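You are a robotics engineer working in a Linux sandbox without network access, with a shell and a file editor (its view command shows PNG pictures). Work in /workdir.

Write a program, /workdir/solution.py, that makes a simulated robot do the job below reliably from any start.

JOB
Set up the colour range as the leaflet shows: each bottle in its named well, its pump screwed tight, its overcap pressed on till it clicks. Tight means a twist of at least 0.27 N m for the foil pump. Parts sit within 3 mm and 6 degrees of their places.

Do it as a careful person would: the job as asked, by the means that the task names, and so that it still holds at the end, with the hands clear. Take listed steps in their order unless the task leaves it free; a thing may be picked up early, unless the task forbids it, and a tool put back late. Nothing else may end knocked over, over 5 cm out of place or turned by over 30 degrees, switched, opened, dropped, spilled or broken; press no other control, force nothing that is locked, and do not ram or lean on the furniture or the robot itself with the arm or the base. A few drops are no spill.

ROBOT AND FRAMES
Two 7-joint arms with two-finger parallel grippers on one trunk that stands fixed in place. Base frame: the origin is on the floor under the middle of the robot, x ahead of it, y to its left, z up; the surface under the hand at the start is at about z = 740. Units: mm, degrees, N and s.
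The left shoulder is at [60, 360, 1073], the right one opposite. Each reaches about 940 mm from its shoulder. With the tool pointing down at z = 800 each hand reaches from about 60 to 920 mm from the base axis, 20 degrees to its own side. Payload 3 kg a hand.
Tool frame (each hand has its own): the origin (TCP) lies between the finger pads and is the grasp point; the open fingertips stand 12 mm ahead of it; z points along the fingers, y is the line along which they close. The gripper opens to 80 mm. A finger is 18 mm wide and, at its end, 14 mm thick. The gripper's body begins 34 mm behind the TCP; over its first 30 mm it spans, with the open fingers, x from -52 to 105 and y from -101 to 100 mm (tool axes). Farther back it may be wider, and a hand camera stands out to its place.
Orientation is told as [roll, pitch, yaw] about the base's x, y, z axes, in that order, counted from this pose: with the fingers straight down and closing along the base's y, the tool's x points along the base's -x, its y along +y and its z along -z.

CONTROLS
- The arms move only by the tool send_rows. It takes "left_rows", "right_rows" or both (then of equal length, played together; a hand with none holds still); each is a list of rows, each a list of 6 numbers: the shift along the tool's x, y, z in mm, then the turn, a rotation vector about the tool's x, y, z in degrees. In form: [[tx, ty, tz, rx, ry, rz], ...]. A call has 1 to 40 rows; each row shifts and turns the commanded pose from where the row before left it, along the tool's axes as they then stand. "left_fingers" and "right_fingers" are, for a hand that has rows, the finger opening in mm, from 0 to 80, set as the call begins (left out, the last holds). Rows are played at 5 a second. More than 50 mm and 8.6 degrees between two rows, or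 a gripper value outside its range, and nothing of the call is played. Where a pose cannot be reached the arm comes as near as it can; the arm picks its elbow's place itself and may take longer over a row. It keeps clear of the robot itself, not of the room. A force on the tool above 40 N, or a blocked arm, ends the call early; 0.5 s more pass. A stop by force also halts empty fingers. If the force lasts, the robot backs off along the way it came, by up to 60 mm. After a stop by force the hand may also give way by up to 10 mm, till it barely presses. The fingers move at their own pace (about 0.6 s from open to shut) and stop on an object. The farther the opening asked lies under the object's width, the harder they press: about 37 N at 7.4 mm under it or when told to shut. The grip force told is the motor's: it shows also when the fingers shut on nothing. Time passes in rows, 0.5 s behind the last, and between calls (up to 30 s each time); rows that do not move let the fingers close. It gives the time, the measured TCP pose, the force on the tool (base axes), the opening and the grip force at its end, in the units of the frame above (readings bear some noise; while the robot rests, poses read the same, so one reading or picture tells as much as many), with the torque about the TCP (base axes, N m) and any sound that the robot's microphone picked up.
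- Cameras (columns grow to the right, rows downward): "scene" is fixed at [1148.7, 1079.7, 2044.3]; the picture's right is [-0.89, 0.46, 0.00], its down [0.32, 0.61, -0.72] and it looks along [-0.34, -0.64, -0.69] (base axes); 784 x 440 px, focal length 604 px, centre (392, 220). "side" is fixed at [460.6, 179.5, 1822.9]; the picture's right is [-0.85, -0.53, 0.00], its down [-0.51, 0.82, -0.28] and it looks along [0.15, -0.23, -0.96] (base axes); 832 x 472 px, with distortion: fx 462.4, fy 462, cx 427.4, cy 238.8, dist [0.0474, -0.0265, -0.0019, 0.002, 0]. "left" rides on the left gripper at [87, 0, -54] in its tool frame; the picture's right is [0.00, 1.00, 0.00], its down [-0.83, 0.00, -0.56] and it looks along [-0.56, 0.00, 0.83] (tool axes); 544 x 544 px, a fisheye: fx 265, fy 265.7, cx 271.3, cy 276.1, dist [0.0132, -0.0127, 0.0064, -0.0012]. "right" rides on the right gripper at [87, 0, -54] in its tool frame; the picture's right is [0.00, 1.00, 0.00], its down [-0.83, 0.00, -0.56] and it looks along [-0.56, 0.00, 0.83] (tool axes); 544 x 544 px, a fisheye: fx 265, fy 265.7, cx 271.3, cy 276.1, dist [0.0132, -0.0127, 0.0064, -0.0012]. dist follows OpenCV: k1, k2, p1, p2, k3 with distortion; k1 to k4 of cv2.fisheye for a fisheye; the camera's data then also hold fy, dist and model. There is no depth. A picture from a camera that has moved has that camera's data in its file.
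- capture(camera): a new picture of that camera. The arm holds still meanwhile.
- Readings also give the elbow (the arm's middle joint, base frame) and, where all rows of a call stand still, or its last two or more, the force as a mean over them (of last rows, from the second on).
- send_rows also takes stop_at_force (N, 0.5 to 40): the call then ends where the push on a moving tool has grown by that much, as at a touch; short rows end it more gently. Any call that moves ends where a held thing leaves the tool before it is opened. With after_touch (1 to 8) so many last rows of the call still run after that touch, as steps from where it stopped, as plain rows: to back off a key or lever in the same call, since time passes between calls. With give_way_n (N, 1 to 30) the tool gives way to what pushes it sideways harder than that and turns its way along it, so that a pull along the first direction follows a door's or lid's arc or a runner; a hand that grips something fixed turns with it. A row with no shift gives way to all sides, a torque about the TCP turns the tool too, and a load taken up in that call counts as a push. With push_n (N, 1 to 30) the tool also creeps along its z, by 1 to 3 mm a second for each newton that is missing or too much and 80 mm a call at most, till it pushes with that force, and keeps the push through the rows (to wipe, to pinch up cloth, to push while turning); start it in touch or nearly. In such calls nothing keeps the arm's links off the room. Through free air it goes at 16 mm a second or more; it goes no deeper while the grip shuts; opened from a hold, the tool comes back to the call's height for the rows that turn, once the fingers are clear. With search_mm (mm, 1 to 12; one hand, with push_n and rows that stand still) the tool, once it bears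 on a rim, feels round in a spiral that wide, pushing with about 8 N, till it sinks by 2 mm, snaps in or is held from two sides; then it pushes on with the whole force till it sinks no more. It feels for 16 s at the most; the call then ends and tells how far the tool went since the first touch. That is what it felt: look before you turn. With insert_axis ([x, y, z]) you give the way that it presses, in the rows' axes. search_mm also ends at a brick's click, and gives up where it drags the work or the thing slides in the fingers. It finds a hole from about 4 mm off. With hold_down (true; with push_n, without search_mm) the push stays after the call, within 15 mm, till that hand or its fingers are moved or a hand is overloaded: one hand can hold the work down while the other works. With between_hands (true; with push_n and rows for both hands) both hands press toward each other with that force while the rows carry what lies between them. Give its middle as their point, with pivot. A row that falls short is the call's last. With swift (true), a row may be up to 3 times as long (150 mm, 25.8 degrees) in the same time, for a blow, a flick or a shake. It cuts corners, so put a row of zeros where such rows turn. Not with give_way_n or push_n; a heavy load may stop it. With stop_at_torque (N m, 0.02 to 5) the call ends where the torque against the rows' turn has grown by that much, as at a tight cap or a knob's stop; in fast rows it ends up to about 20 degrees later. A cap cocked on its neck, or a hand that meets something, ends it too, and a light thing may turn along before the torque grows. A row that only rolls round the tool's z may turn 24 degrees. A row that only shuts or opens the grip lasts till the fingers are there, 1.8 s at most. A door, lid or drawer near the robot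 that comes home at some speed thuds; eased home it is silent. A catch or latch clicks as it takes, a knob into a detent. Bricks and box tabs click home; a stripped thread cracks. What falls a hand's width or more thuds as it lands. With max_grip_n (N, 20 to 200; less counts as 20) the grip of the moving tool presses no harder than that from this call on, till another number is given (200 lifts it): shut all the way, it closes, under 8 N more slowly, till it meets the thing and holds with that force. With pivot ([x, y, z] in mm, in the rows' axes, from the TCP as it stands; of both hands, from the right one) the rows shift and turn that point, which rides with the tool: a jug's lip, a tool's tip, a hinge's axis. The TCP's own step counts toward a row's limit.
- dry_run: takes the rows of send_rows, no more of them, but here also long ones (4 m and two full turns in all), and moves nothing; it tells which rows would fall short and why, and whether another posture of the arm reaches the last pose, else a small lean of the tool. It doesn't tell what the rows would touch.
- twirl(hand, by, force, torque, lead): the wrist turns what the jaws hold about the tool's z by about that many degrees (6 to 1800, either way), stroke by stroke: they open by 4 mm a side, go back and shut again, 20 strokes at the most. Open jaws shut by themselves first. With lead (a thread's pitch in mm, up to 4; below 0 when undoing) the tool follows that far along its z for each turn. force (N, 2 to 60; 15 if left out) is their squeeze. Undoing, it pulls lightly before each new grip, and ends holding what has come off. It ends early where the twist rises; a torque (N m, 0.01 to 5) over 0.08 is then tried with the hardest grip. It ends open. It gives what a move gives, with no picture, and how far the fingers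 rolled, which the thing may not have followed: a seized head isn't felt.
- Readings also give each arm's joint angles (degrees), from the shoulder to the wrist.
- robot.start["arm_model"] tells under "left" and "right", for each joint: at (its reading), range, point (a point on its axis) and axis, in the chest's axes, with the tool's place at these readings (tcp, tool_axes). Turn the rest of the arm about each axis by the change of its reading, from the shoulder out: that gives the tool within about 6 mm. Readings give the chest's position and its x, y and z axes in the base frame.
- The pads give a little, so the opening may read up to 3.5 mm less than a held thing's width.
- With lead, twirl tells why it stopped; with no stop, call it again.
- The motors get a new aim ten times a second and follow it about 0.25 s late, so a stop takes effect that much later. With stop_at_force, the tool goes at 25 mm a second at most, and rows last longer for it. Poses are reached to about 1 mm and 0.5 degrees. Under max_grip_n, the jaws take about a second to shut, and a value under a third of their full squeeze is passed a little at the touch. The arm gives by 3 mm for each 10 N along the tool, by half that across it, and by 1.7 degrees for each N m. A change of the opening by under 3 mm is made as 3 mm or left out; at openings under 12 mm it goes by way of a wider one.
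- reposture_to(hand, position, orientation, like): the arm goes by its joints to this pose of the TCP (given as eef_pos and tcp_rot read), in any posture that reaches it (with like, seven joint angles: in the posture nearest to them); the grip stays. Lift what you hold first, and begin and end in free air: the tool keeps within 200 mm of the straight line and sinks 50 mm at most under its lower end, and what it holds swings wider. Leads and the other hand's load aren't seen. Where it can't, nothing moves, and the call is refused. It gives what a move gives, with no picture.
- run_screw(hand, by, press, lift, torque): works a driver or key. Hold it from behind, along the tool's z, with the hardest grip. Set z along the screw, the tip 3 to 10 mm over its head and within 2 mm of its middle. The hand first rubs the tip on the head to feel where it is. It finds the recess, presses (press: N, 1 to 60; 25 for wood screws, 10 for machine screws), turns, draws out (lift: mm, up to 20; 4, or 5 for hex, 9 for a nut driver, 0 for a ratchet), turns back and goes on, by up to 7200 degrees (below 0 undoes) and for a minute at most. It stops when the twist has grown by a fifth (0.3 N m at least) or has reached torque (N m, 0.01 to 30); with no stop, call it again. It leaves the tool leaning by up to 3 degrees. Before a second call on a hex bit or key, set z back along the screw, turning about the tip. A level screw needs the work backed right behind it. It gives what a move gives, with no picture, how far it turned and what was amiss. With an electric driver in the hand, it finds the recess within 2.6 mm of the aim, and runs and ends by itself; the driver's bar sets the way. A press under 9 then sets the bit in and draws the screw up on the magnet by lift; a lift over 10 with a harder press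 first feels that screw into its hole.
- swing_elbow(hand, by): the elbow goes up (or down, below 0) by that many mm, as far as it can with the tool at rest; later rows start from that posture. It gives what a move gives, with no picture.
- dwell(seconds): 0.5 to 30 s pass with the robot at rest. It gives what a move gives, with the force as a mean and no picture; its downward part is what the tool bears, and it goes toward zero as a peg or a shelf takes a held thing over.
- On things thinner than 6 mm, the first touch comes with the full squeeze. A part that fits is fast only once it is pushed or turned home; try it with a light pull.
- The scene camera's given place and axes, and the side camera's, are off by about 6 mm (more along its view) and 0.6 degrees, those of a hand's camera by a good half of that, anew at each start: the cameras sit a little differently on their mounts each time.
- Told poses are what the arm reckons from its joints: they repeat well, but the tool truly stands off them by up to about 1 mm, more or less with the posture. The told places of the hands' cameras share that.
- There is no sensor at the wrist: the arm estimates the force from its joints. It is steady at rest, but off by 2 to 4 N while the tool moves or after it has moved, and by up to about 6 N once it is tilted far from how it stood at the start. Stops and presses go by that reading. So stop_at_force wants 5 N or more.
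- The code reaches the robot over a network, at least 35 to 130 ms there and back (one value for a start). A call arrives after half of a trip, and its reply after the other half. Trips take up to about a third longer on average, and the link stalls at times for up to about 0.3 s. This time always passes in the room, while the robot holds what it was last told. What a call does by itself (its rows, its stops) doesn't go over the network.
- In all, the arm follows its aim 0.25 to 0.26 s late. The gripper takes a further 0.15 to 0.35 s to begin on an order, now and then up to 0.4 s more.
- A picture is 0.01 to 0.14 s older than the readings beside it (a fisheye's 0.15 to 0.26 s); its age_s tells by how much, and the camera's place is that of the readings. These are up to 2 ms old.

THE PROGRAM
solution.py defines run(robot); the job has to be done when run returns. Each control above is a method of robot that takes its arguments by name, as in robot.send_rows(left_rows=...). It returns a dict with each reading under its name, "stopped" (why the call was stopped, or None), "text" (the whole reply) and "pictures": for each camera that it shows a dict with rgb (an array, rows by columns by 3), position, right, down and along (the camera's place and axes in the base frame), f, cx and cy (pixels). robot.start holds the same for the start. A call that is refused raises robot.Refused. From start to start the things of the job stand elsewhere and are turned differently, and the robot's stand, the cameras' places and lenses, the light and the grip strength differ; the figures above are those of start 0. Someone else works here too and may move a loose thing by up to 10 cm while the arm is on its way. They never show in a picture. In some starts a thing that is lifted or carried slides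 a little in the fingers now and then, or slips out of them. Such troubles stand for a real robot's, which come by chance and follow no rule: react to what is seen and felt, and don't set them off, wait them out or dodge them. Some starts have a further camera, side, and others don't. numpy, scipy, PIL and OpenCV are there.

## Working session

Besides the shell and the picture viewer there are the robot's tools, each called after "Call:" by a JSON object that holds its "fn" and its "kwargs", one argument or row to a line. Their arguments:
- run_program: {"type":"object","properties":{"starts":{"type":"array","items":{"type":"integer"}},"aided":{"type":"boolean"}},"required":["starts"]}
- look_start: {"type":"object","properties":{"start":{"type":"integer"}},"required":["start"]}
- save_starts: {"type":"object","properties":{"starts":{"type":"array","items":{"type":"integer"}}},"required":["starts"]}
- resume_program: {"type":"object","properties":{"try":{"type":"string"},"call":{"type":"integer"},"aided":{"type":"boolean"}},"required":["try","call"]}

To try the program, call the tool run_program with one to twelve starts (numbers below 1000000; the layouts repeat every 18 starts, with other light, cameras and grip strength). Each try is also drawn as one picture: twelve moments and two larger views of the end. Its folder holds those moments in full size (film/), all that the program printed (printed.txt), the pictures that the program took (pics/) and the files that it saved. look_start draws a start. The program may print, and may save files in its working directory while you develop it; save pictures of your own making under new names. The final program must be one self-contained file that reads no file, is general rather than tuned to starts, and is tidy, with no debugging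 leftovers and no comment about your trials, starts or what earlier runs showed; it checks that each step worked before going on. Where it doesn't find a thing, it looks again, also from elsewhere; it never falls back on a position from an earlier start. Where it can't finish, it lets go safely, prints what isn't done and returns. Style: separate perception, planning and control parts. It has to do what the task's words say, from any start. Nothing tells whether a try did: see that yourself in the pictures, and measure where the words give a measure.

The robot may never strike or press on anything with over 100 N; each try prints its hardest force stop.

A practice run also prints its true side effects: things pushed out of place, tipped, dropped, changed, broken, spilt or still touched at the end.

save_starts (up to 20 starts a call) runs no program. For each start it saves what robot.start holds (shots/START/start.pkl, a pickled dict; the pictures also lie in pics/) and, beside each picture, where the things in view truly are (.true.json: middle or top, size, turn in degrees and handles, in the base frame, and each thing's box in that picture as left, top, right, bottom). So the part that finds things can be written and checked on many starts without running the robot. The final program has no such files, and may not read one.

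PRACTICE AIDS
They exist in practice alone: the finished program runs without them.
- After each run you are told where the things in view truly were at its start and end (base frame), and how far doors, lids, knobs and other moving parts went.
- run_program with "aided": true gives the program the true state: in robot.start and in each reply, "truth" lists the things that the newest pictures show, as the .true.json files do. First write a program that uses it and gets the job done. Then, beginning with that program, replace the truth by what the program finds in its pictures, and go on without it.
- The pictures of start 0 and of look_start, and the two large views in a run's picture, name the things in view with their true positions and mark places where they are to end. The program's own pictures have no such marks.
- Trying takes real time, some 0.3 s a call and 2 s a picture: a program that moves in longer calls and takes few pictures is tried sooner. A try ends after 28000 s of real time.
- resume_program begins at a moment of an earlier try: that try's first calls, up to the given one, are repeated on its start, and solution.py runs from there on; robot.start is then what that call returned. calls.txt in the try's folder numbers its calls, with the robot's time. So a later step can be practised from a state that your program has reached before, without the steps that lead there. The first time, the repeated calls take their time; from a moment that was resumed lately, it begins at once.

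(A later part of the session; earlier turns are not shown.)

```bash
cd /workdir && cat src/c2_grips.py && cat dev/x1.py && cat ed.py
```

```text
class Fit(NamedTuple):
    """How the fingers take a shape."""
    height: float       # of the tool over its foot, in an untilted grip
    lowest: float       # how near to its foot they may come
    width: float
    opening: float
    squeezes: tuple     # gently first, so that the part finds its place between them
    leeway: float = 2.5     # between them and the ground that the part lies on


FITS = {BOTTLE: Fit(118.0, 106.5, 22.4, 42.0, (20.0, 200.0)), PUMP: Fit(18.0, 4.5, 27.0, 41.0, (20.0, 200.0)),
        CAP: Fit(16.0, 4.5, 23.0, 37.0, (20.0,))}
FITS[CLOSED] = FITS[PUMP]._replace(height=PUMP_TIGHT + FITS[PUMP].height, lowest=PUMP_TIGHT)
BY_BODY = FITS[BOTTLE]._replace(width=36.4, opening=46.0, squeezes=(20.0,), leeway=12.0)
BY_HEAD = FITS[PUMP]._replace(lowest=30.5, width=15.4, opening=29.0, squeezes=(20.0,))
BY_ENDS = FITS[CAP]._replace(width=CAP.top)
SPINS = np.arange(0.0, 360.0, 15.0)


class Grip(NamedTuple):
    """A way to hold a part: where it then is in the tool's frame, how the fingers take it, and what speaks against it."""
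    held: Part
    fit: Fit
    cost: float


def grip_across(shape, tilt, along, fit, cost):
    """A grip across the axis, so far from the foot. Untilted, the hand comes from the top; tilted, it spares the ground."""
    sine, cosine = math.sin(math.radians(tilt)), math.cos(math.radians(tilt))
    ahead = max(0.0, FINGER_AHEAD * abs(sine) + FINGER_HALF * abs(cosine) + fit.leeway - shape.radius) * (abs(tilt) >= 45)
    axis = np.array([sine, 0.0, -cosine])
    foot = ahead * np.array([np.sign(tilt) * cosine, 0.0, abs(sine)]) - along * axis
    return Grip(Part(shape, foot, axis), fit, cost + abs(tilt) / 60)


def upper_grip(shape, tilt, fit, cost=0.0):
    """A grip that leaves the part's foot free to be put together with the others."""
    slant = math.radians(abs(tilt))
    along = fit.lowest + FINGER_AHEAD * abs(math.cos(slant)) + FINGER_HALF * math.sin(slant) if tilt else fit.height
    return grip_across(shape, tilt, along if abs(tilt) <= 90 else shape.top - along, fit, cost)


def grip_by_ends(way, aside):
    """A grip on the two ends of a lying overcap."""
    axis = np.array([0.0, way, 0.0])
    return Grip(Part(CAP, [aside, 0.0, 6.5] - CAP.top / 2 * axis, axis), BY_ENDS, 4.0 + abs(aside) / 3)


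def both_ways(*tilts):
    return [sign * tilt for tilt in tilts for sign in (1, -1)]


def grips_for(shape):
    """The usual grips, and those that only serve to get a part out of an awkward place."""
    grips = [upper_grip(shape, tilt, FITS[shape], 2.0 * (shape is PUMP and tilt != 0))
             for tilt in [0] + both_ways(15, 30, 45, 52, 60, 68, 75, 90)]
    if shape in BOTTLES:
        grips += [grip_across(shape, tilt, 30.0, BY_BODY, 3.0) for tilt in both_ways(90, 105, 120)]
        grips += [grip_across(shape, tilt, 72.0, BY_BODY, 6.0) for tilt in both_ways(75, 90)]
    if shape is PUMP:
        grips += [upper_grip(PUMP, tilt, BY_HEAD, 6.0) for tilt in both_ways(52, 60, 75, 90)]
    if shape is CAP:
        grips += [upper_grip(CAP, tilt, FITS[CAP]) for tilt in both_ways(105, 120, 135, 150) + [180]]
        grips += [grip_across(CAP, tilt, along, FITS[CAP], 3.0) for tilt in both_ways(75, 105) for along in (7.0, 21.0)]
        grips += [grip_by_ends(way, aside) for way in both_ways(1.0) for aside in (0.0, 5.0, -5.0)]
    return grips


def holding(helds, part):
    """The tool's poses in which each of the held parts coincides with the part: a full turn round its axis."""
    axes, feet = np.array([held.axis for held in helds]), np.array([held.foot for held in helds])
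    R = frame(part.axis, across(part.axis)) @ turn(UP, SPINS) @ np.swapaxes(frame(axes, across(axes)), 1, 2)[:, None]
    return Pose((part.foot - (R @ feet[:, None, :, None])[..., 0]).reshape(-1, 3), R.reshape(-1, 3, 3))


def aligned(pose, held, part):
    """The pose nearest to the given one in which the held part coincides with the part."""
    axis = pose.R @ held.axis
    R = turn(np.cross(axis, part.axis), angle_between(axis, part.axis)) @ pose.R
    return Pose(part.foot - R @ held.foot, R)


class Transfer(NamedTuple):
    """One hand takes a part in a grip and brings it to a goal."""
    part: Part
    goal: Part
    grip: Grip
    pick: Stop
    cost: float


def cheapest(choices):
    return min(filter(None, choices), key=lambda choice: choice.cost, default=None)


class Handling:
    """Plans how parts get from where they are to where they belong, if need be by way of a free spot on the mat."""
    SPOTS = grid(np.arange(-175, 70, 30), np.arange(-110, 380, 30), [0])
    EASY, CRAMPED = 8.0, 9.0    # costs: of a transfer that needs no better one, and of a grip that has too little room

    def __init__(self, planner, world):
        self.planner, self.world = planner, world

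    def _rate(self, side, grips, part, relief):
        """Poses, costs and postures, by grip and by spin, for having the part where it is."""
        poses = holding([grip.held for grip in grips], part)
        openings = np.repeat([grip.fit.opening for grip in grips], len(SPINS))
        cost, q = np.full(len(poses.p), np.inf), np.zeros((len(poses.p), 7))
        rise = -relief.gap(np.vstack(part.hulls()), TRAVEL)
        skew = np.abs(poses.R[:, 2, 1])
        for opening in set(openings):
            level = np.flatnonzero((openings == opening) & (skew < 0.4))
            if len(level):
                cost[level], q[level] = self.planner.rate(side, poses.at(level), relief, opening, rise)
        cost += 30 * skew * part.lying
        return poses, cost.reshape(len(grips), -1), q.reshape(len(grips), -1, 7)

    def _grip_costs(self, side, part, relief):
        return self._rate(side, grips_for(part.shape), part, relief)[1].min(1)

    def pick_cost(self, part, relief):
        own = [grip.cost for grip in grips_for(part.shape)]
        return min((self._grip_costs(side, part, relief) + own).min() for side in SIDES)

    def transfer(self, part, goals, at_part, at_goal, penalties=itertools.repeat(0.0)):
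        """The cheapest way for one hand to bring the part to one of the goals, or None."""
        choices = []
        for side in SIDES:
            grips = grips_for(part.shape)
            grips = list(itertools.compress(grips, np.isfinite(self._grip_costs(side, part, at_part))))
            if not grips:
                continue
            own = np.array([grip.cost for grip in grips])
            poses, picks, q_pick = self._rate(side, grips, part, at_part)
            for goal, penalty in zip(goals, penalties):
                _, puts, q_put = self._rate(side, grips, goal, at_goal)
                cost = (picks + own[:, None])[:, :, None] + puts[:, None] + \
                    0.5 * np.abs(q_pick[:, :, None] - q_put[:, None]).max(-1)
                i, j, k = np.unravel_index(cost.argmin(), cost.shape)
                if np.isfinite(cost[i, j, k]):
                    pick = Stop(side, poses.at(i * len(SPINS) + j), q_pick[i, j], picks[i, j])
                    choices.append(Transfer(part, goal, grips[i], pick, cost[i, j, k] + penalty))
        return cheapest(choices)

    def way_out(self, part):
        """The first move of a part that is picked up. A pump's tube comes out of the rack or a bottle lengthwise."""
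        tube = self.world.station.inner(part.point(np.linspace(PUMP.bottom, 0, 10)))
        if part.shape is PUMP and (not part.lying or RACK.holds(tube).any()):
            return (20 - PUMP.bottom) * unit(part.axis + max(0.0, 0.45 - part.axis[2]) * UP)
        return 20 * UP

    def put(self, side, held, goal, relief, now):
        """The best stop at which a hand has what it holds at the goal, or None."""
        poses, cost, q = self._rate(side, [Grip(held, FITS[held.shape], 0.0)], goal, relief)
        cost = cost[0] + 0.5 * np.abs(q[0] - now).max(1)
        index = int(cost.argmin())
        return Stop(side, poses.at(index), q[0, index], cost[index]) if np.isfinite(cost[index]) else None

    def way_to_roll(self, part, relief):
        """The direction in which a short roll best takes a lying part to where a grip fits, or None."""
        def promise(way):
            places = part.middle + np.arange(6.0, 45.0, 6.0)[:, None] * way
            places = itertools.takewhile(lambda place: relief.gap(place[None] + part.shape.radius * way, TIGHT) >= 0, places)
            rests = (at_rest(self.world, part.shape, True, [*place[:2], bearing(part.axis)]) for place in places)
            return sum(1 / (1 + self.pick_cost(rest, relief)) for rest in rests)

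        ways = {promise(way): way for way in both_ways(unit(np.cross(UP, part.axis))) if part.lying}
        return ways[max(ways)] if any(ways) else None

    def on_crest(self, part, stroke, relief):
        """The best stop at which the shut fingertips bear on a lying part, with room for the stroke; or None."""
        crest = part.point(np.mean(part.shape.widest[:2])) + (part.shape.radius + FINGER_AHEAD) * UP
        poses = Pose(np.tile(crest - stroke / 5, (len(SPINS), 1)), frame(-UP, heading(SPINS)))
        onward = {side: self.planner.rate(side, poses.shifted(stroke), relief, 0.0)[0] for side in SIDES}
        return cheapest(self.planner.best(side, poses, relief, 0.0, Chain.EASY, onward[side]) for side in SIDES)

    def free_spots(self, part, shun):
        """A few spots of the mat, as far from the other parts and from each other as can be."""
        local = self.SPOTS[~PLINTH.holds(self.SPOTS, 55) & ~RACK.holds(self.SPOTS, 100)]
        spots = self.world.station.outer(local)
        room = np.minimum(130, 0.6 * part.distance(spots) + 30)
        free = np.ones(len(spots), bool)
        for other in self.world.parts + self.world.avoided + [well.finished()[0] for well in self.world.wells]:
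            if other is not part:
                room = np.minimum(room, other.distance(spots) + 45 * (other.lying or other.shape is CAP))
                free &= other.distance(spots) > (170 if other in shun else other.shape.radius + 28)
        chosen = []
        for spot in spots[free][np.argsort((0.05 * np.abs(local[:, 1]) - room)[free], kind="stable")]:
            if len(chosen) < 6 and all(np.linalg.norm(spot - other) > 75 for other in chosen):
                chosen.append(spot)
        return chosen

    def rests(self, part, relief, shun=()):
        """Ways for the part to rest on the mat, clear of everything, or in the rack."""
        ways = [(False, 0)] * (part.shape is not PUMP and part.oriented)
        ways += [(True, angle) for angle in range(0, 360, 45)] * (part.shape not in BOTTLES or part.lying)
        rests = []
        for spot, (lying, angle) in itertools.product(self.free_spots(part, shun), ways):
            rest = at_rest(self.world, part.shape, lying, [*spot[:2], angle])
            core = rest.point(np.linspace(rest.shape.bottom, rest.shape.top, 12)) + 2 * UP
            if relief.gap(core, RESTING) >= 0 and MAT.holds(self.world.station.inner(core), -15).all():
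                rests.append(rest)
        rests += [rest.turned_round() for rest in rests if part.shape is CAP and part.axis[2] < 0 and not rest.lying]
        return rests + [Part(PUMP, slot) for slot in self.world.free_slots() if part.shape is PUMP]

    def upsetting_cost(self, rest, relief):
        """If an overcap stands upside down there: the cost of a grip so slanting that it can be laid on its side."""
        if not rest.upside_down:
            return 0.0
        slanting = [grip for grip in grips_for(CAP) if 0.1 < grip.held.axis[2] < 0.6]
        return min(20.0, *(self._rate(side, slanting, rest, relief)[1].min() for side in SIDES))

    def refuge(self, side, held, pose, now, relief):
        """The rest, upright if it can be, at which a hand best sets down what it holds."""
        stops = [(self.put(side, held, rest, relief, now), rest) for rest in self.rests(held.carried_by(pose), relief)]
        costs = [(stop.cost + 8.0 * (1 - rest.axis[2]) + self.upsetting_cost(rest, relief), index)
                 for index, (stop, rest) in enumerate(stops) if stop]
        if not costs:
            raise Trouble(f"there is no free spot for the {held}")
        return stops[min(costs)[1]][1]

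    def detour(self, part, goal, now, later, at_goal, shun=()):
        """The first leg of a way to the goal by a free spot, with the cost of both legs; or None."""
        own = np.array([grip.cost for grip in grips_for(part.shape)])
        ends = {side: self._grip_costs(side, goal, at_goal) + own for side in SIDES}
        rests = self.rests(part, now, shun)
        onward = [min(40.0, *((self._grip_costs(side, rest, later) + ends[side]).min() for side in SIDES)) +
                  2.0 * rest.lying + self.upsetting_cost(rest, later) for rest in rests]
        return self.transfer(part, rests, now, now, onward)


def run(robot):
    np.set_printoptions(precision=1, suppress=True)
    link = Link(robot); hand = Hand(link, 'right'); home = hand.pose
    chain = Chain({**pickle_model(), **robot.start}, 'right') if False else None
    floor = np.array([655.6, -92.6, 758.]); fit = FITS[PUMP]; rng = np.random.default_rng(1)
    def yaws():
        T = link.readings['truth']
        b, p = (min((t for t in T if t['name'] == n), key=lambda t: np.linalg.norm(np.array(t['centre'][:2]) - floor[:2])) for n in ('display bottle', 'foil pump'))
        return b['yaw'], (b['yaw'] - p['yaw']) % 360, b['centre'][2]
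    hand.rest(); robot.capture(camera='right')
    for height in (24.5, 23, 24.5, 23, 24.5, 23):
        for trial in range(8):
            q7 = np.degrees(hand.joints[6]); hand.roll(-168 + 22 * trial - q7 + .1, 20)
            hand.move(Pose(floor + (109 + height + 2) * UP, frame(-UP, hand.aim.R[:, 0])))
            hand.sink(floor + (109 + height) * UP); hand.grasp(fit); z0 = hand.pose.p[2]; push = hand.push + 33; out = [f'w{hand.width}']
            for k, (angle, step, opt) in enumerate(((40, 5, dict(stop_at_torque=0.3)), (40, 8, {}), (40, 8, {}))):
                hand.bear_down(floor, push, 800); y0 = yaws()[0]; q0 = bearing(hand.pose.R[:, 0])
                s = hand.roll(angle, step, **opt) or ''
                out.append(f"dz{hand.pose.p[2] - z0:.1f} {(q0 - bearing(hand.pose.R[:, 0]) + 180) % 360 - 180:.0f}/{(y0 - yaws()[0] + 180) % 360 - 180:.0f}{'T' if 'torque' in s else 'F' if s else ''}")
                if hand.pose.p[2] < 880.5: break
            hand.ease(); hand.move(Pose(floor * [1, 1, 0] + (hand.pose.p[2] + 0.5) * UP, frame(-UP, hand.aim.R[:, 0])), Hand.GENTLE); hand.open(41)
            print(height, *out)
def sub(path, old, new):
    s = open(path).read()
    assert s.count(old) == 1, (path, old[:70], s.count(old))
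    open(path, 'w').write(s.replace(old, new))
def between(path, first, after, new):
    s = open(path).read()
    a = s.index(first); b = s.index(after, a) if after else len(s)
    open(path, 'w').write(s[:a] + new + s[b:])
```

```bash
cd /workdir && cat src/d_control.py && cat src/e1_crew.py && cat t55.py && cat dev/log.py
```

```text
# ======================================================================================
# Control: moving one hand, and feeling with it
# ======================================================================================

class Link:
    """The robot, its latest readings, and the snaps that it has heard."""

    def __init__(self, robot):
        self.robot = robot
        self.readings = robot.start
        self.snaps = 0

    def call(self, control, **arguments):
        try:
            self.readings = getattr(self.robot, control)(**arguments)
        except self.robot.Refused as refusal:
            raise Refusal(f"{control} was refused: {refusal}") from refusal
        sounds = [line for line in self.readings["text"].splitlines() if line.startswith("heard")]
        self.snaps += any("snap" in line or "click" in line for line in sounds)
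        return self.readings


def rows_through(places, turns):
    """One row for each step from pose to pose."""
    back = turns[:-1].inv()
    return np.c_[back.apply(np.diff(places, axis=0)), (back * turns[1:]).as_rotvec(degrees=True)].tolist()


def rows_along(path, step, sweep=7.5):
    """Rows that follow a path evenly, each at most so many mm and degrees long."""
    turns = Rotation.from_matrix(path.R)
    lengths = np.maximum(np.linalg.norm(np.diff(path.p, axis=0), axis=1) / step,
                         np.degrees((turns[:-1].inv() * turns[1:]).magnitude()) / sweep)
    marks = np.r_[0, np.cumsum(lengths + 1e-6)]
    even = np.linspace(0, marks[-1], math.ceil(marks[-1]) + 1)
    places = np.stack([np.interp(even, marks, column) for column in path.p.T], 1)
    return rows_through(places, Slerp(marks, turns)(even))


def line(start, end):
    return Pose(np.array([start.p, end.p]), np.array([start.R, end.R]))


class Hand:
    """One arm with its gripper. It keeps count of its aim, the pose that the rows build on."""
    DOWNWARD = np.diag([-1.0, 1.0, -1.0])
    STILL = [0.0] * 6
    FAST, BRISK, LADEN, CAREFUL, GENTLE = 32.0, 22.0, 16.0, 12.0, 4.0    # mm a row
    TOUCH = 7.0
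    STIFFNESS = 1.9     # N for each mm that the aim lies within something

    def __init__(self, link, side):
        self.link, self.side = link, side
        self.load = None    # what it holds, in the tool's frame
        self.aim = self.pose
        self.pressing = False

    def _reading(self, name):
        return self.link.readings[f"{self.side}_{name}"]

    @property
    def pose(self):
        R = Rotation.from_euler("xyz", self._reading("tcp_rot"), degrees=True).as_matrix() @ self.DOWNWARD
        return Pose(np.array(self._reading("eef_pos"), float), R)

    @property
    def joints(self):
        return np.radians(self._reading("joint angles"))

    @property
    def width(self):
        return self._reading("width")

    @property
    def push(self):
        """How hard the tool pushes downward."""
        return self._reading("ft_force")[2]

    @property
    def squeezing(self):
        return self._reading("grip_force") > 6 and self.width > 8

    def play(self, rows, fingers=None, **options):
        """Plays rows and tells why they were stopped, if they were."""
        if fingers is not None:
            options[f"{self.side}_fingers"] = float(fingers)
        for first in range(0, len(rows), 40):
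            some = rows[first:first + 40]
            stopped = self.link.call("send_rows", **{f"{self.side}_rows": some}, **options)["stopped"]
            self._move_aim(some, stopped)
            self.check_hold()
            if stopped:
                return stopped
        return None

    def _move_aim(self, rows, stopped):
        """The aim follows the rows. A stop sets it to the tool's pose, and in free air it drifts toward that."""
        (p, R), pose = self.aim, self.pose
        for row in rows:
            p, R = p + R @ row[:3], R @ Rotation.from_rotvec(row[3:], degrees=True).as_matrix()
        share = 1.0 if stopped else 0.0 if self.pressing else 0.3 if np.linalg.norm(pose.p - p) < 6 else 1.0
        self.aim = Pose(p + share * (pose.p - p), Slerp([0, 1], Rotation.from_matrix([R, pose.R]))(share).as_matrix())

    def check_hold(self):
        if self.load is not None and not self.squeezing:
            raise Trouble(f"the {self.load} slipped out of the {self.side} hand")

    def rest(self, seconds=0.5):
        self.link.call("dwell", seconds=seconds)
        self.check_hold()

    def picture(self):
        """A picture of the hand's camera, taken at rest."""
        self.rest()
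        return self.link.robot.capture(camera=self.side)["pictures"][self.side]

    def follow(self, path, step, fingers=None):
        """Goes along a path through free air."""
        stopped = self.play(rows_along(path, step), fingers)
        if stopped or np.linalg.norm(self.pose.p - path.p[-1]) > 8:
            raise Trouble(f"the {self.side} arm did not get through: {stopped}")

    def move(self, pose, step=CAREFUL, fingers=None):
        self.follow(line(self.aim, pose), step, fingers)

    def can_follow(self, path, last):
        keep = np.unique(np.linspace(0, len(path.p) - 1, 30).round().astype(int))
        rows = rows_through(np.vstack([self.aim.p, path.p[keep], last.p]),
                            Rotation.from_matrix([self.aim.R, *path.R[keep], last.R]))
        return "fall short" not in self.link.robot.dry_run(**{f"{self.side}_rows": rows})["text"]

    def travel(self, path, step, fingers=None):
        """Straight up to the path's start, and along it."""
        if path.p[0, 2] - self.aim.p[2] > 1:
            self.move(path.at(0), self.BRISK)
        onward = Pose(np.vstack([self.aim.p, path.p[1:]]), np.vstack([self.aim.R[None], path.R[1:]]))
        self.follow(onward, step, fingers)

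    def reposture(self, pose, q=None):
        """Goes to a pose by its joints, in a posture like the given one; tells whether the robot found a way there."""
        with warnings.catch_warnings():
            warnings.simplefilter("ignore")     # a level tool has many sets of angles, and any of them will do
            angles = Rotation.from_matrix(pose.R @ self.DOWNWARD).as_euler("xyz", degrees=True)
        posture = {} if q is None else {"like": np.degrees(q).tolist()}
        try:
            self.link.call("reposture_to", hand=self.side, position=pose.p.tolist(), orientation=angles.tolist(), **posture)
        except Refusal:
            return False
        self.aim = self.pose
        self.check_hold()
        return True

    def shift(self, by, step=GENTLE, wait=0, **options):
        """Shifts the aim by a vector of the base frame, whatever the tool meets."""
        return self.play(rows_along(line(self.aim, self.aim.shifted(by)), step) + [self.STILL] * wait, **options)

    def sink(self, point):
        """Goes down to a point, or till it touches; tells how far above the point it stays."""
        self.pressing = True
        for _ in range(5):
            before = self.pose.p[2]
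            stopped = self.shift(point - self.aim.p, 5.0, wait=1, stop_at_force=self.TOUCH)
            short = self.pose.p[2] - point[2]
            if not stopped or short < 4.5 or before - self.pose.p[2] < 1:
                break
        self.ease()
        return short

    def ease(self):
        """Stops pressing."""
        lean = self.pose.p - self.aim.p
        if self.pressing and lean[2] > 1.5:
            self.shift(lean, 6.0)
        self.pressing = False

    def grasp(self, fit):
        """Closes the fingers, with each of the limits to their squeeze in turn; tells whether they hold what they should."""
        for limit in fit.squeezes:
            self.play([self.STILL] * 4, fingers=0, max_grip_n=limit)
            if not -3.5 < self.width - fit.width < 5:
                return False
        return self.width - fit.width < 2

    def open(self, opening):
        self.load = None
        self.play([self.STILL] * 4, fingers=opening)

    def bear_down(self, spot, push, lowest):
        """Presses downward till the force reads that much, and keeps the tool over the spot meanwhile."""
        self.pressing = True
        for _ in range(7):
            lack, aside = push - self.push, (spot - self.pose.p) * [1, 1, 0]
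            if -3 < lack < 1.5 and np.linalg.norm(aside) < 1.8:
                return
            if self.pose.p[2] < lowest or self.pose.p[2] - self.aim.p[2] > 32:
                raise Trouble(f"the {self.side} hand finds nothing firm to press on")
            self.shift(0.8 * aside - np.clip(lack / self.STIFFNESS, -4, 9) * UP, wait=1)

    def roll(self, angle, step, lead=0.0, **options):
        """Rolls the tool clockwise round its own axis, and advances it by the lead for each turn."""
        count = math.ceil(abs(angle) / step)
        return self.play([[0, 0, lead * angle / count / 360, 0, 0, angle / count]] * count, **options)

    def press_lightly(self):
        self.pressing = True
        self.shift((self.pose.p[2] - 3.2 - self.aim.p[2]) * UP)

    def wipe(self, stroke):
        """Makes a slow stroke over what it touches."""
        self.press_lightly()
        self.shift(stroke, 2.0, wait=2)
        self.ease()

    def rub(self, pivot, swing, radius):
        """Presses lightly and spirals outward, swinging to and fro round the pivot so that friction drags nothing along.

        Tells how far the tool sank meanwhile.
        """
        height, (low, high) = self.pose.p[2], swing
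        self.press_lightly()
        upright = angle_between(self.aim.R[:, 2], -UP) < 2
        travelled = np.arange(41) * (18.0 if upright else 8.0) + high - 2 * low
        R = turn(-self.aim.R[:, 2] if upright else UP, low + np.abs(travelled % (2 * (high - low)) - (high - low)))
        out = radius * np.sqrt(np.linspace(0, 1, 41))
        places = pivot + R @ (self.aim.p - pivot) + out[:, None] * heading(out / radius * 950)
        self.play(rows_through(places, Rotation.from_matrix(R @ self.aim.R)))
        self.ease()
        return height - self.pose.p[2]


# ======================================================================================
# The job: getting about, looking, handling, and the order of the work
# ======================================================================================

class Arms:
    """Both arms: one works while the other keeps out of its way."""

    def __init__(self, robot):
        self.link = Link(robot)
        self.hands = {side: Hand(self.link, side) for side in SIDES}
        self.planner = Planner(robot.start)
        self.world = None
        self.active = "left"

    def relief(self, without=()):
        return Relief(self.world, [part for part in self.world.parts if part not in without])

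    def use(self, side):
        if self.active != side:
            self.park(SIDES[1 - SIDES.index(side)])
            self.active = side
        return self.hands[side]

    def park(self, side):
        hand, stop = self.hands[side], self.planner.parking(side)
        if np.linalg.norm(hand.pose.p - stop.pose.p) > 10 and not self._travel(stop):
            self.rise(hand, 90)
            if not (hand.reposture(stop.pose, stop.q) or hand.reposture(stop.pose)):
                raise Trouble(f"the {side} arm finds no way to its parking place")

    def rise(self, hand, more=0.0):
        """Straight up, clear of everything."""
        lack = more - self.relief().gap(hand.pose.outer(hand_points(hand.width, hand.load)), TRAVEL)
        if lack > 1:
            hand.shift(lack * UP, Hand.BRISK)

    def straighten(self, hand):
        """Brings an elbow that has strayed sideways up again, if it can be done, so that it keeps off the walls."""
        if self.planner.elbow_up(hand.side, hand.pose, hand.joints) is not None:
            self.rise(hand, 40)
            q = self.planner.elbow_up(hand.side, hand.pose, hand.joints)
            if q is not None:
                hand.reposture(hand.pose, q)

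    def _travel(self, stop, opening=None):
        hand = self.hands[stop.side]
        self.straighten(hand)
        ask = hand.aim, hand.joints, stop, self.relief(), hand_points(max(hand.width, opening or 0), hand.load)
        ways = [(self.planner.routes, Hand.FAST)]
        if hand.load is not None and hand.load.shape is not PUMP:     # a pump's tube keeps it high, whatever the way
            ways.insert(0, (self.planner.low_routes, Hand.LADEN))
        for routes, step in ways:
            for path in routes(*ask):
                if hand.can_follow(path, stop.pose):
                    hand.travel(path, step, opening)
                    return True
        return False

    def go_above(self, stop, opening=None):
        """Brings a hand over a stop, at a height that is clear of everything; if need be, by way of its parking place."""
        hand = self.use(stop.side)
        if not self._travel(stop, opening):
            self.park(stop.side)
            hand.reposture(*self.planner.parking(stop.side)[1:3])
            if not self._travel(stop, opening):
                raise Trouble(f"no route for the {stop.side} arm")
        return hand
import glob,re,sys,numpy as np
R=[]
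for f in sorted(glob.glob('runs/03*/log.txt')+glob.glob('runs/04*/log.txt')):
    cur=None
    for l in open(f):
        if l.startswith('>') or l.startswith('!!'):
            if cur: R.append(cur)
            cur=dict(f=f[5:-8],well=l.split()[-1],rows=[]) if '> screw' in l else None
        elif cur is not None:
            m=re.match(r'\s+(\d+) ([lr]) (\d+) (\{.*?\})? t [0-9.]+ p \[(.*?)\] r .*q7 (-?\d+) F \[(.*?)\] Tz ([-0-9.]+) w ([0-9.]+) g ([0-9.]+)(.*yaw ([-0-9.]+) tilt (\d+) rel ([0-9.]+))?',l)
            if m: cur['rows'].append(dict(n=int(m[1]),k=int(m[3]),o=m[4] or '',z=float(m[5].split(',')[2]),q7=int(m[6]),F=float(m[7].split(',')[2]),T=float(m[8]),g=float(m[10]),yaw=m[12] and float(m[12]),rel=m[14] and float(m[14]),stop='stopped' in l))
R=[r for r in R if any(x['g']>22 for x in r['rows'])]
for r in R:
    g=[x for x in r['rows'] if x['g']>22]; r['g']=np.median([x['g'] for x in g]); r['zmin']=min(x['z'] for x in g)
if __name__=='__main__':
    G=np.array([r['g'] for r in R]); Z=np.array([r['zmin'] for r in R])
    for a,b in ((20,28),(28,30),(30,32),(32,34),(34,37),(37,40),(40,60)):
        s=(G>=a)&(G<b)
        if s.any(): print(a,b,s.sum(),np.percentile(Z[s],[0,10,25,50,75,100]).round(1))
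    print(sorted({(round(np.median([r['g'] for r in R if r['f']==f])),f) for f in {r['f'] for r in R}})[:12])
    for r in R:
        if r['f'] in('040_start156','040_start165') and r['zmin']<880.5: print(r['f'],r['well'],r['g'],' | '.join(f"{x['z']-885:.1f} q{x['q7']} F{x['F']:.0f} y{x['yaw']:.0f} r{x['rel']:.0f}{'!'*x['stop']}" for x in r['rows'] if x['g']>22 and (x['k']>4 or x['o'])))


# ---------------- development aids (not part of the final file)
import pickle, json, time, traceback, builtins, functools
from PIL import Image
np.set_printoptions(precision=1, suppress=True, linewidth=220)
def log(*a):
    with open('log.txt', 'a') as f: f.write(' '.join(str(x) for x in a) + '\n')
DEV = {'n': 0, 'calls': 0, 'truth': None, 'stack': []}
SH = {'display bottle': BOTTLE, 'foil pump': PUMP, 'pump overcap': CAP}
def r1(x): return np.round(np.asarray(x, float), 1).tolist()
def near_truth(point, shape=None, T=None):
    T = [t for t in (T or DEV['truth'] or []) if t['name'] in SH and shape in (None, SH[t['name']])]
    return min(T, key=lambda t: np.linalg.norm(np.array(t['centre']) - point), default=None)
def centre(part): return part.point((part.shape.top + part.shape.bottom) / 2 - 7 * (part.shape is PUMP))
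def versus(part):
    t = near_truth(centre(part), part.shape)
    return '' if t is None else f"true-err {r1(centre(part) - t['centre'])} tilt {t['tilt']} yaw {t['yaw']}"
_call = Link.call
def _logged(self, control, **kw):
    r = _call(self, control, **kw); DEV['calls'] += 1
    DEV['truth'] = r.get('truth') or DEV['truth']
    side = kw.get('hand') or ('left' if 'left_rows' in kw else 'right' if 'right_rows' in kw else None)
    known = ('time', 'left_', 'right_', 'chest', 'left j', 'right j')
    extra = [x[:150] for x in r['text'].split('\n') if x and not x.startswith(known + ('stops so far',))]
    if side:
        opts = {k.split('_')[-1]: v for k, v in kw.items() if not k.endswith('rows') and k not in ('hand', 'position', 'orientation', 'like')}
        hand = DEV['job'].arms.hands[side]; more = ''
        if hand.load is not None: more = versus(hand.load.carried_by(hand.pose))
        elif 'screw' in DEV['stack'] and DEV['truth']:
            p, b = near_truth(hand.pose.p - 55 * UP, PUMP), near_truth(hand.pose.p - 65 * UP, BOTTLE)
            if p and b: more = f"pump {p['centre']} bottle {b['centre'][:2]} yaw {b['yaw']} tilt {b['tilt']} rel {(b['yaw'] - p['yaw']) % 360}"
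        log('  ', DEV['calls'], side[0], control if control != 'send_rows' else len(kw[side + '_rows']), opts or '', 't', r['time'], 'p', r[side + '_eef_pos'], 'r', np.array(r[side + '_tcp_rot']).round(), 'q7', round(r[side + '_joint angles'][6]),
            'F', r[side + '_ft_force'], 'Tz', r[side + '_torque'][2], 'w', r[side + '_width'], 'g', r[side + '_grip_force'], more, extra or '')
    elif extra: log('  ', DEV['calls'], control, extra)
    return r
Link.call = _logged
def _saved(self):
    if DEV['n'] >= DEV.get('budget', 330): raise KeyError('picture budget spent')
    self.rest(); r = self.link.robot.capture(camera=self.side); p = r['pictures'][self.side]; DEV['n'] += 1; DEV['calls'] += 1
    DEV['truth'] = r.get('truth') or DEV['truth']; job = DEV['job']
    rec = {k: v for k, v in p.items() if k != 'rgb'}
    rec.update(side=self.side, tool=tuple(self.pose), width=self.width, truth=DEV['truth'], mounts=job.eyes.mounts, station=job.world and tuple(job.world.station),
               load=self.load and (self.load.shape.name, self.load.foot, self.load.axis), tag=tuple(DEV['stack']), call=DEV['calls'],
               parts=job.world and [(q.shape.name, q.foot.copy(), q.axis.copy(), q.colour) for q in job.world.parts])
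    pickle.dump(rec, open(f"v{DEV['n']:03d}.pkl", 'wb')); Image.fromarray(p['rgb']).save(f"v{DEV['n']:03d}.png")
    log('   pic', DEV['n'], self.side)
    return p
Hand.picture = _saved
_can = Hand.can_follow
def _can_logged(self, path, last):
    ok = _can(self, path, last); DEV['calls'] += 1
    if not ok: log('   dry run falls short', self.side, r1(last.p))
    return ok
Hand.can_follow = _can_logged
def brief(x):
    if isinstance(x, Part): return f"{x}@{r1(x.middle)}ax{np.round(x.axis, 2).tolist()}"
    if isinstance(x, Transfer):
        g = x.grip.held; return f"T({brief(x.part)} -> {r1(x.goal.middle)} {x.pick.side} phi {np.degrees(np.arctan2(g.axis[0], -g.axis[2])) if abs(g.axis[1]) < .5 else 999:.0f} cost {x.cost:.1f})"
    if isinstance(x, Well): return x.name
    if isinstance(x, Shape): return x.name
    if isinstance(x, Exception): return repr(x)
    return ''
def traced(cls, *names):
    for name in names:
        def wrap(f, name=name):
            @functools.wraps(f)
            def g(self, *a, **k):
                log('>' * (len(DEV['stack']) + 1), name, *filter(None, map(brief, a))); DEV['stack'].append(name)
                try: return f(self, *a, **k)
                finally: DEV['stack'].pop()
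            return g
        setattr(cls, name, wrap(getattr(cls, name)))
traced(Job, 'stand_bottle', 'fit_pump', 'fit_cap', 'lay_aside')
traced(Skills, 'pick', 'put_down', 'insert', 'work_in', 'let_stand', 'screw', 'press')
traced(Eyes, 'survey', 'orient', 'search_near', 'inspect')
_note = Eyes.note
def _noted(self, *a):
    DEV['stack'].append('note')
    try: return _note(self, *a)
    finally: DEV['stack'].pop()
Eyes.note = _noted
traced(Handling, 'refuge')
_stack = refit_stack
def refit_stack(well, views, others, floor):
    s, q = _stack(well, views, others, floor); b = well.parts[0]
    log('   stack', well.name, len(well.parts), 'moved', r1(s[:2]), 'q %.2f' % q, versus(replace(b, foot=b.foot + s))); return s, q
_held = refit_held
def refit_held(held, views):
    h, g = _held(held, views); tool = views[-1].tool
    log('   held', held.shape.name, 'gain %.2f' % g, 'moved', r1(centre(h) - centre(held)), 'swung %.1f' % angle_between(h.axis, held.axis), 'before', versus(held.carried_by(tool)), 'after', versus(h.carried_by(tool))[:28]); return h, g
_fit = Eyes.fit
def _fit_logged(self, part, views, reach):
    t = _fit(self, part, views, reach); f = t.part
    if t.proof > 0.02 or DEV['stack'][-1:] != ['note']: log('   refit', brief(f), 'moved', r1(f.middle - part.middle), 'q %.2f proof %.2f' % (t.certainty, t.proof), versus(f))
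    return t
Eyes.fit = _fit_logged
_find = find_parts
def find_parts(world, shape, lying, views, area):
    found = _find(world, shape, lying, views, area); log('   find', shape.name, lying, len(views), [(r1(t.part.middle[:2]), round(float(t.proof), 2)) for t in distinct(found)[:world.missing(shape) + 2]]); return found
_open = foot_is_open
def foot_is_open(cap, views):
    v = _open(cap, views); t = near_truth(cap.middle, CAP)
    log('   vote %.2f' % v, len(views), '' if t is None else 'truth says %+d' % -np.sign(heading(t['yaw']) @ cap.axis)); return v
def print(*a):
    builtins.print(*a); log('!!', *a)
    if 'slipped' in str(a[0]) or 'not where' in str(a[0]): DEV['report'] = True
    if str(a[0]).startswith('Cannot go on'): log(traceback.format_exc())
_elbow = Planner.elbow_up
def _elbow_logged(self, side, pose, now):
    q = _elbow(self, side, pose, now)
    if q is not None: log('   elbow_up', side, np.degrees(now).round(), '->', np.degrees(q).round())
    return q
Planner.elbow_up = _elbow_logged
_leaf = locate_leaflet
def locate_leaflet(station, views):
    l = _leaf(station, views); log('   station', r1(station.p), 'leaflet', l and (r1(station.inner(l.p)), r1(bearing(l.R[:, 0])))); return l
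_above = Arms.go_above
def _above_logged(self, stop, opening=None):
    h = _above(self, stop, opening); log('   above', h.side, 'q', np.degrees(h.joints).round(), 'elbow', h._reading('elbow'), 'cost %.1f' % stop.cost); return h
Arms.go_above = _above_logged
_init = Job.__init__
def _init_logged(self, robot): DEV['job'] = self; DEV['truth'] = robot.start.get('truth'); _init(self, robot)
Job.__init__ = _init_logged
_run = run
def run(robot):
    t0 = time.time()
    try: _run(robot)
    except Exception: log(traceback.format_exc()); builtins.print('crashed', traceback.format_exc()[-300:])
    log('end; real', round(time.time() - t0), 'pics', DEV['n'], 'calls', DEV['calls'])
_near = Eyes.search_near
def _near_logged(self, point):
    try: return _near(self, point)
    finally:
        for t in DEV['truth'] or []:
            if t['name'] in SH and all(np.linalg.norm(centre(p) - t['centre']) > 6 for p in self.world.parts if p.shape is SH[t['name']]):
                log('!! UNFOUND', t['name'], t['centre'], 'local', r1(self.world.station.inner(np.array(t['centre']))), 'tilt', t['tilt'], 'yaw', t['yaw'], t['foot_top_z'])
Eyes.search_near = _near_logged
_add = World.add
def _add_logged(self, part):
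    if 'survey' not in DEV['stack']: log('!! found', brief(part), 'local', r1(self.station.inner(part.middle)), versus(part))
    return _add(self, part)
World.add = _add_logged
_lean = refit_lean
def refit_lean(well, views, others, floor):
    u, t = _lean(well, views, others, floor); log('!! lean', well.name, len(well.parts), len(views), 'q %.2f -> %.2f tilt %.1f' % (u.certainty, t.certainty, angle_between(t.part.axis, UP)), versus(t.part)); return u, t
traced(Skills, 'set_upright', 'roll_along'); traced(Job, 'free_up', 'put_back')
```

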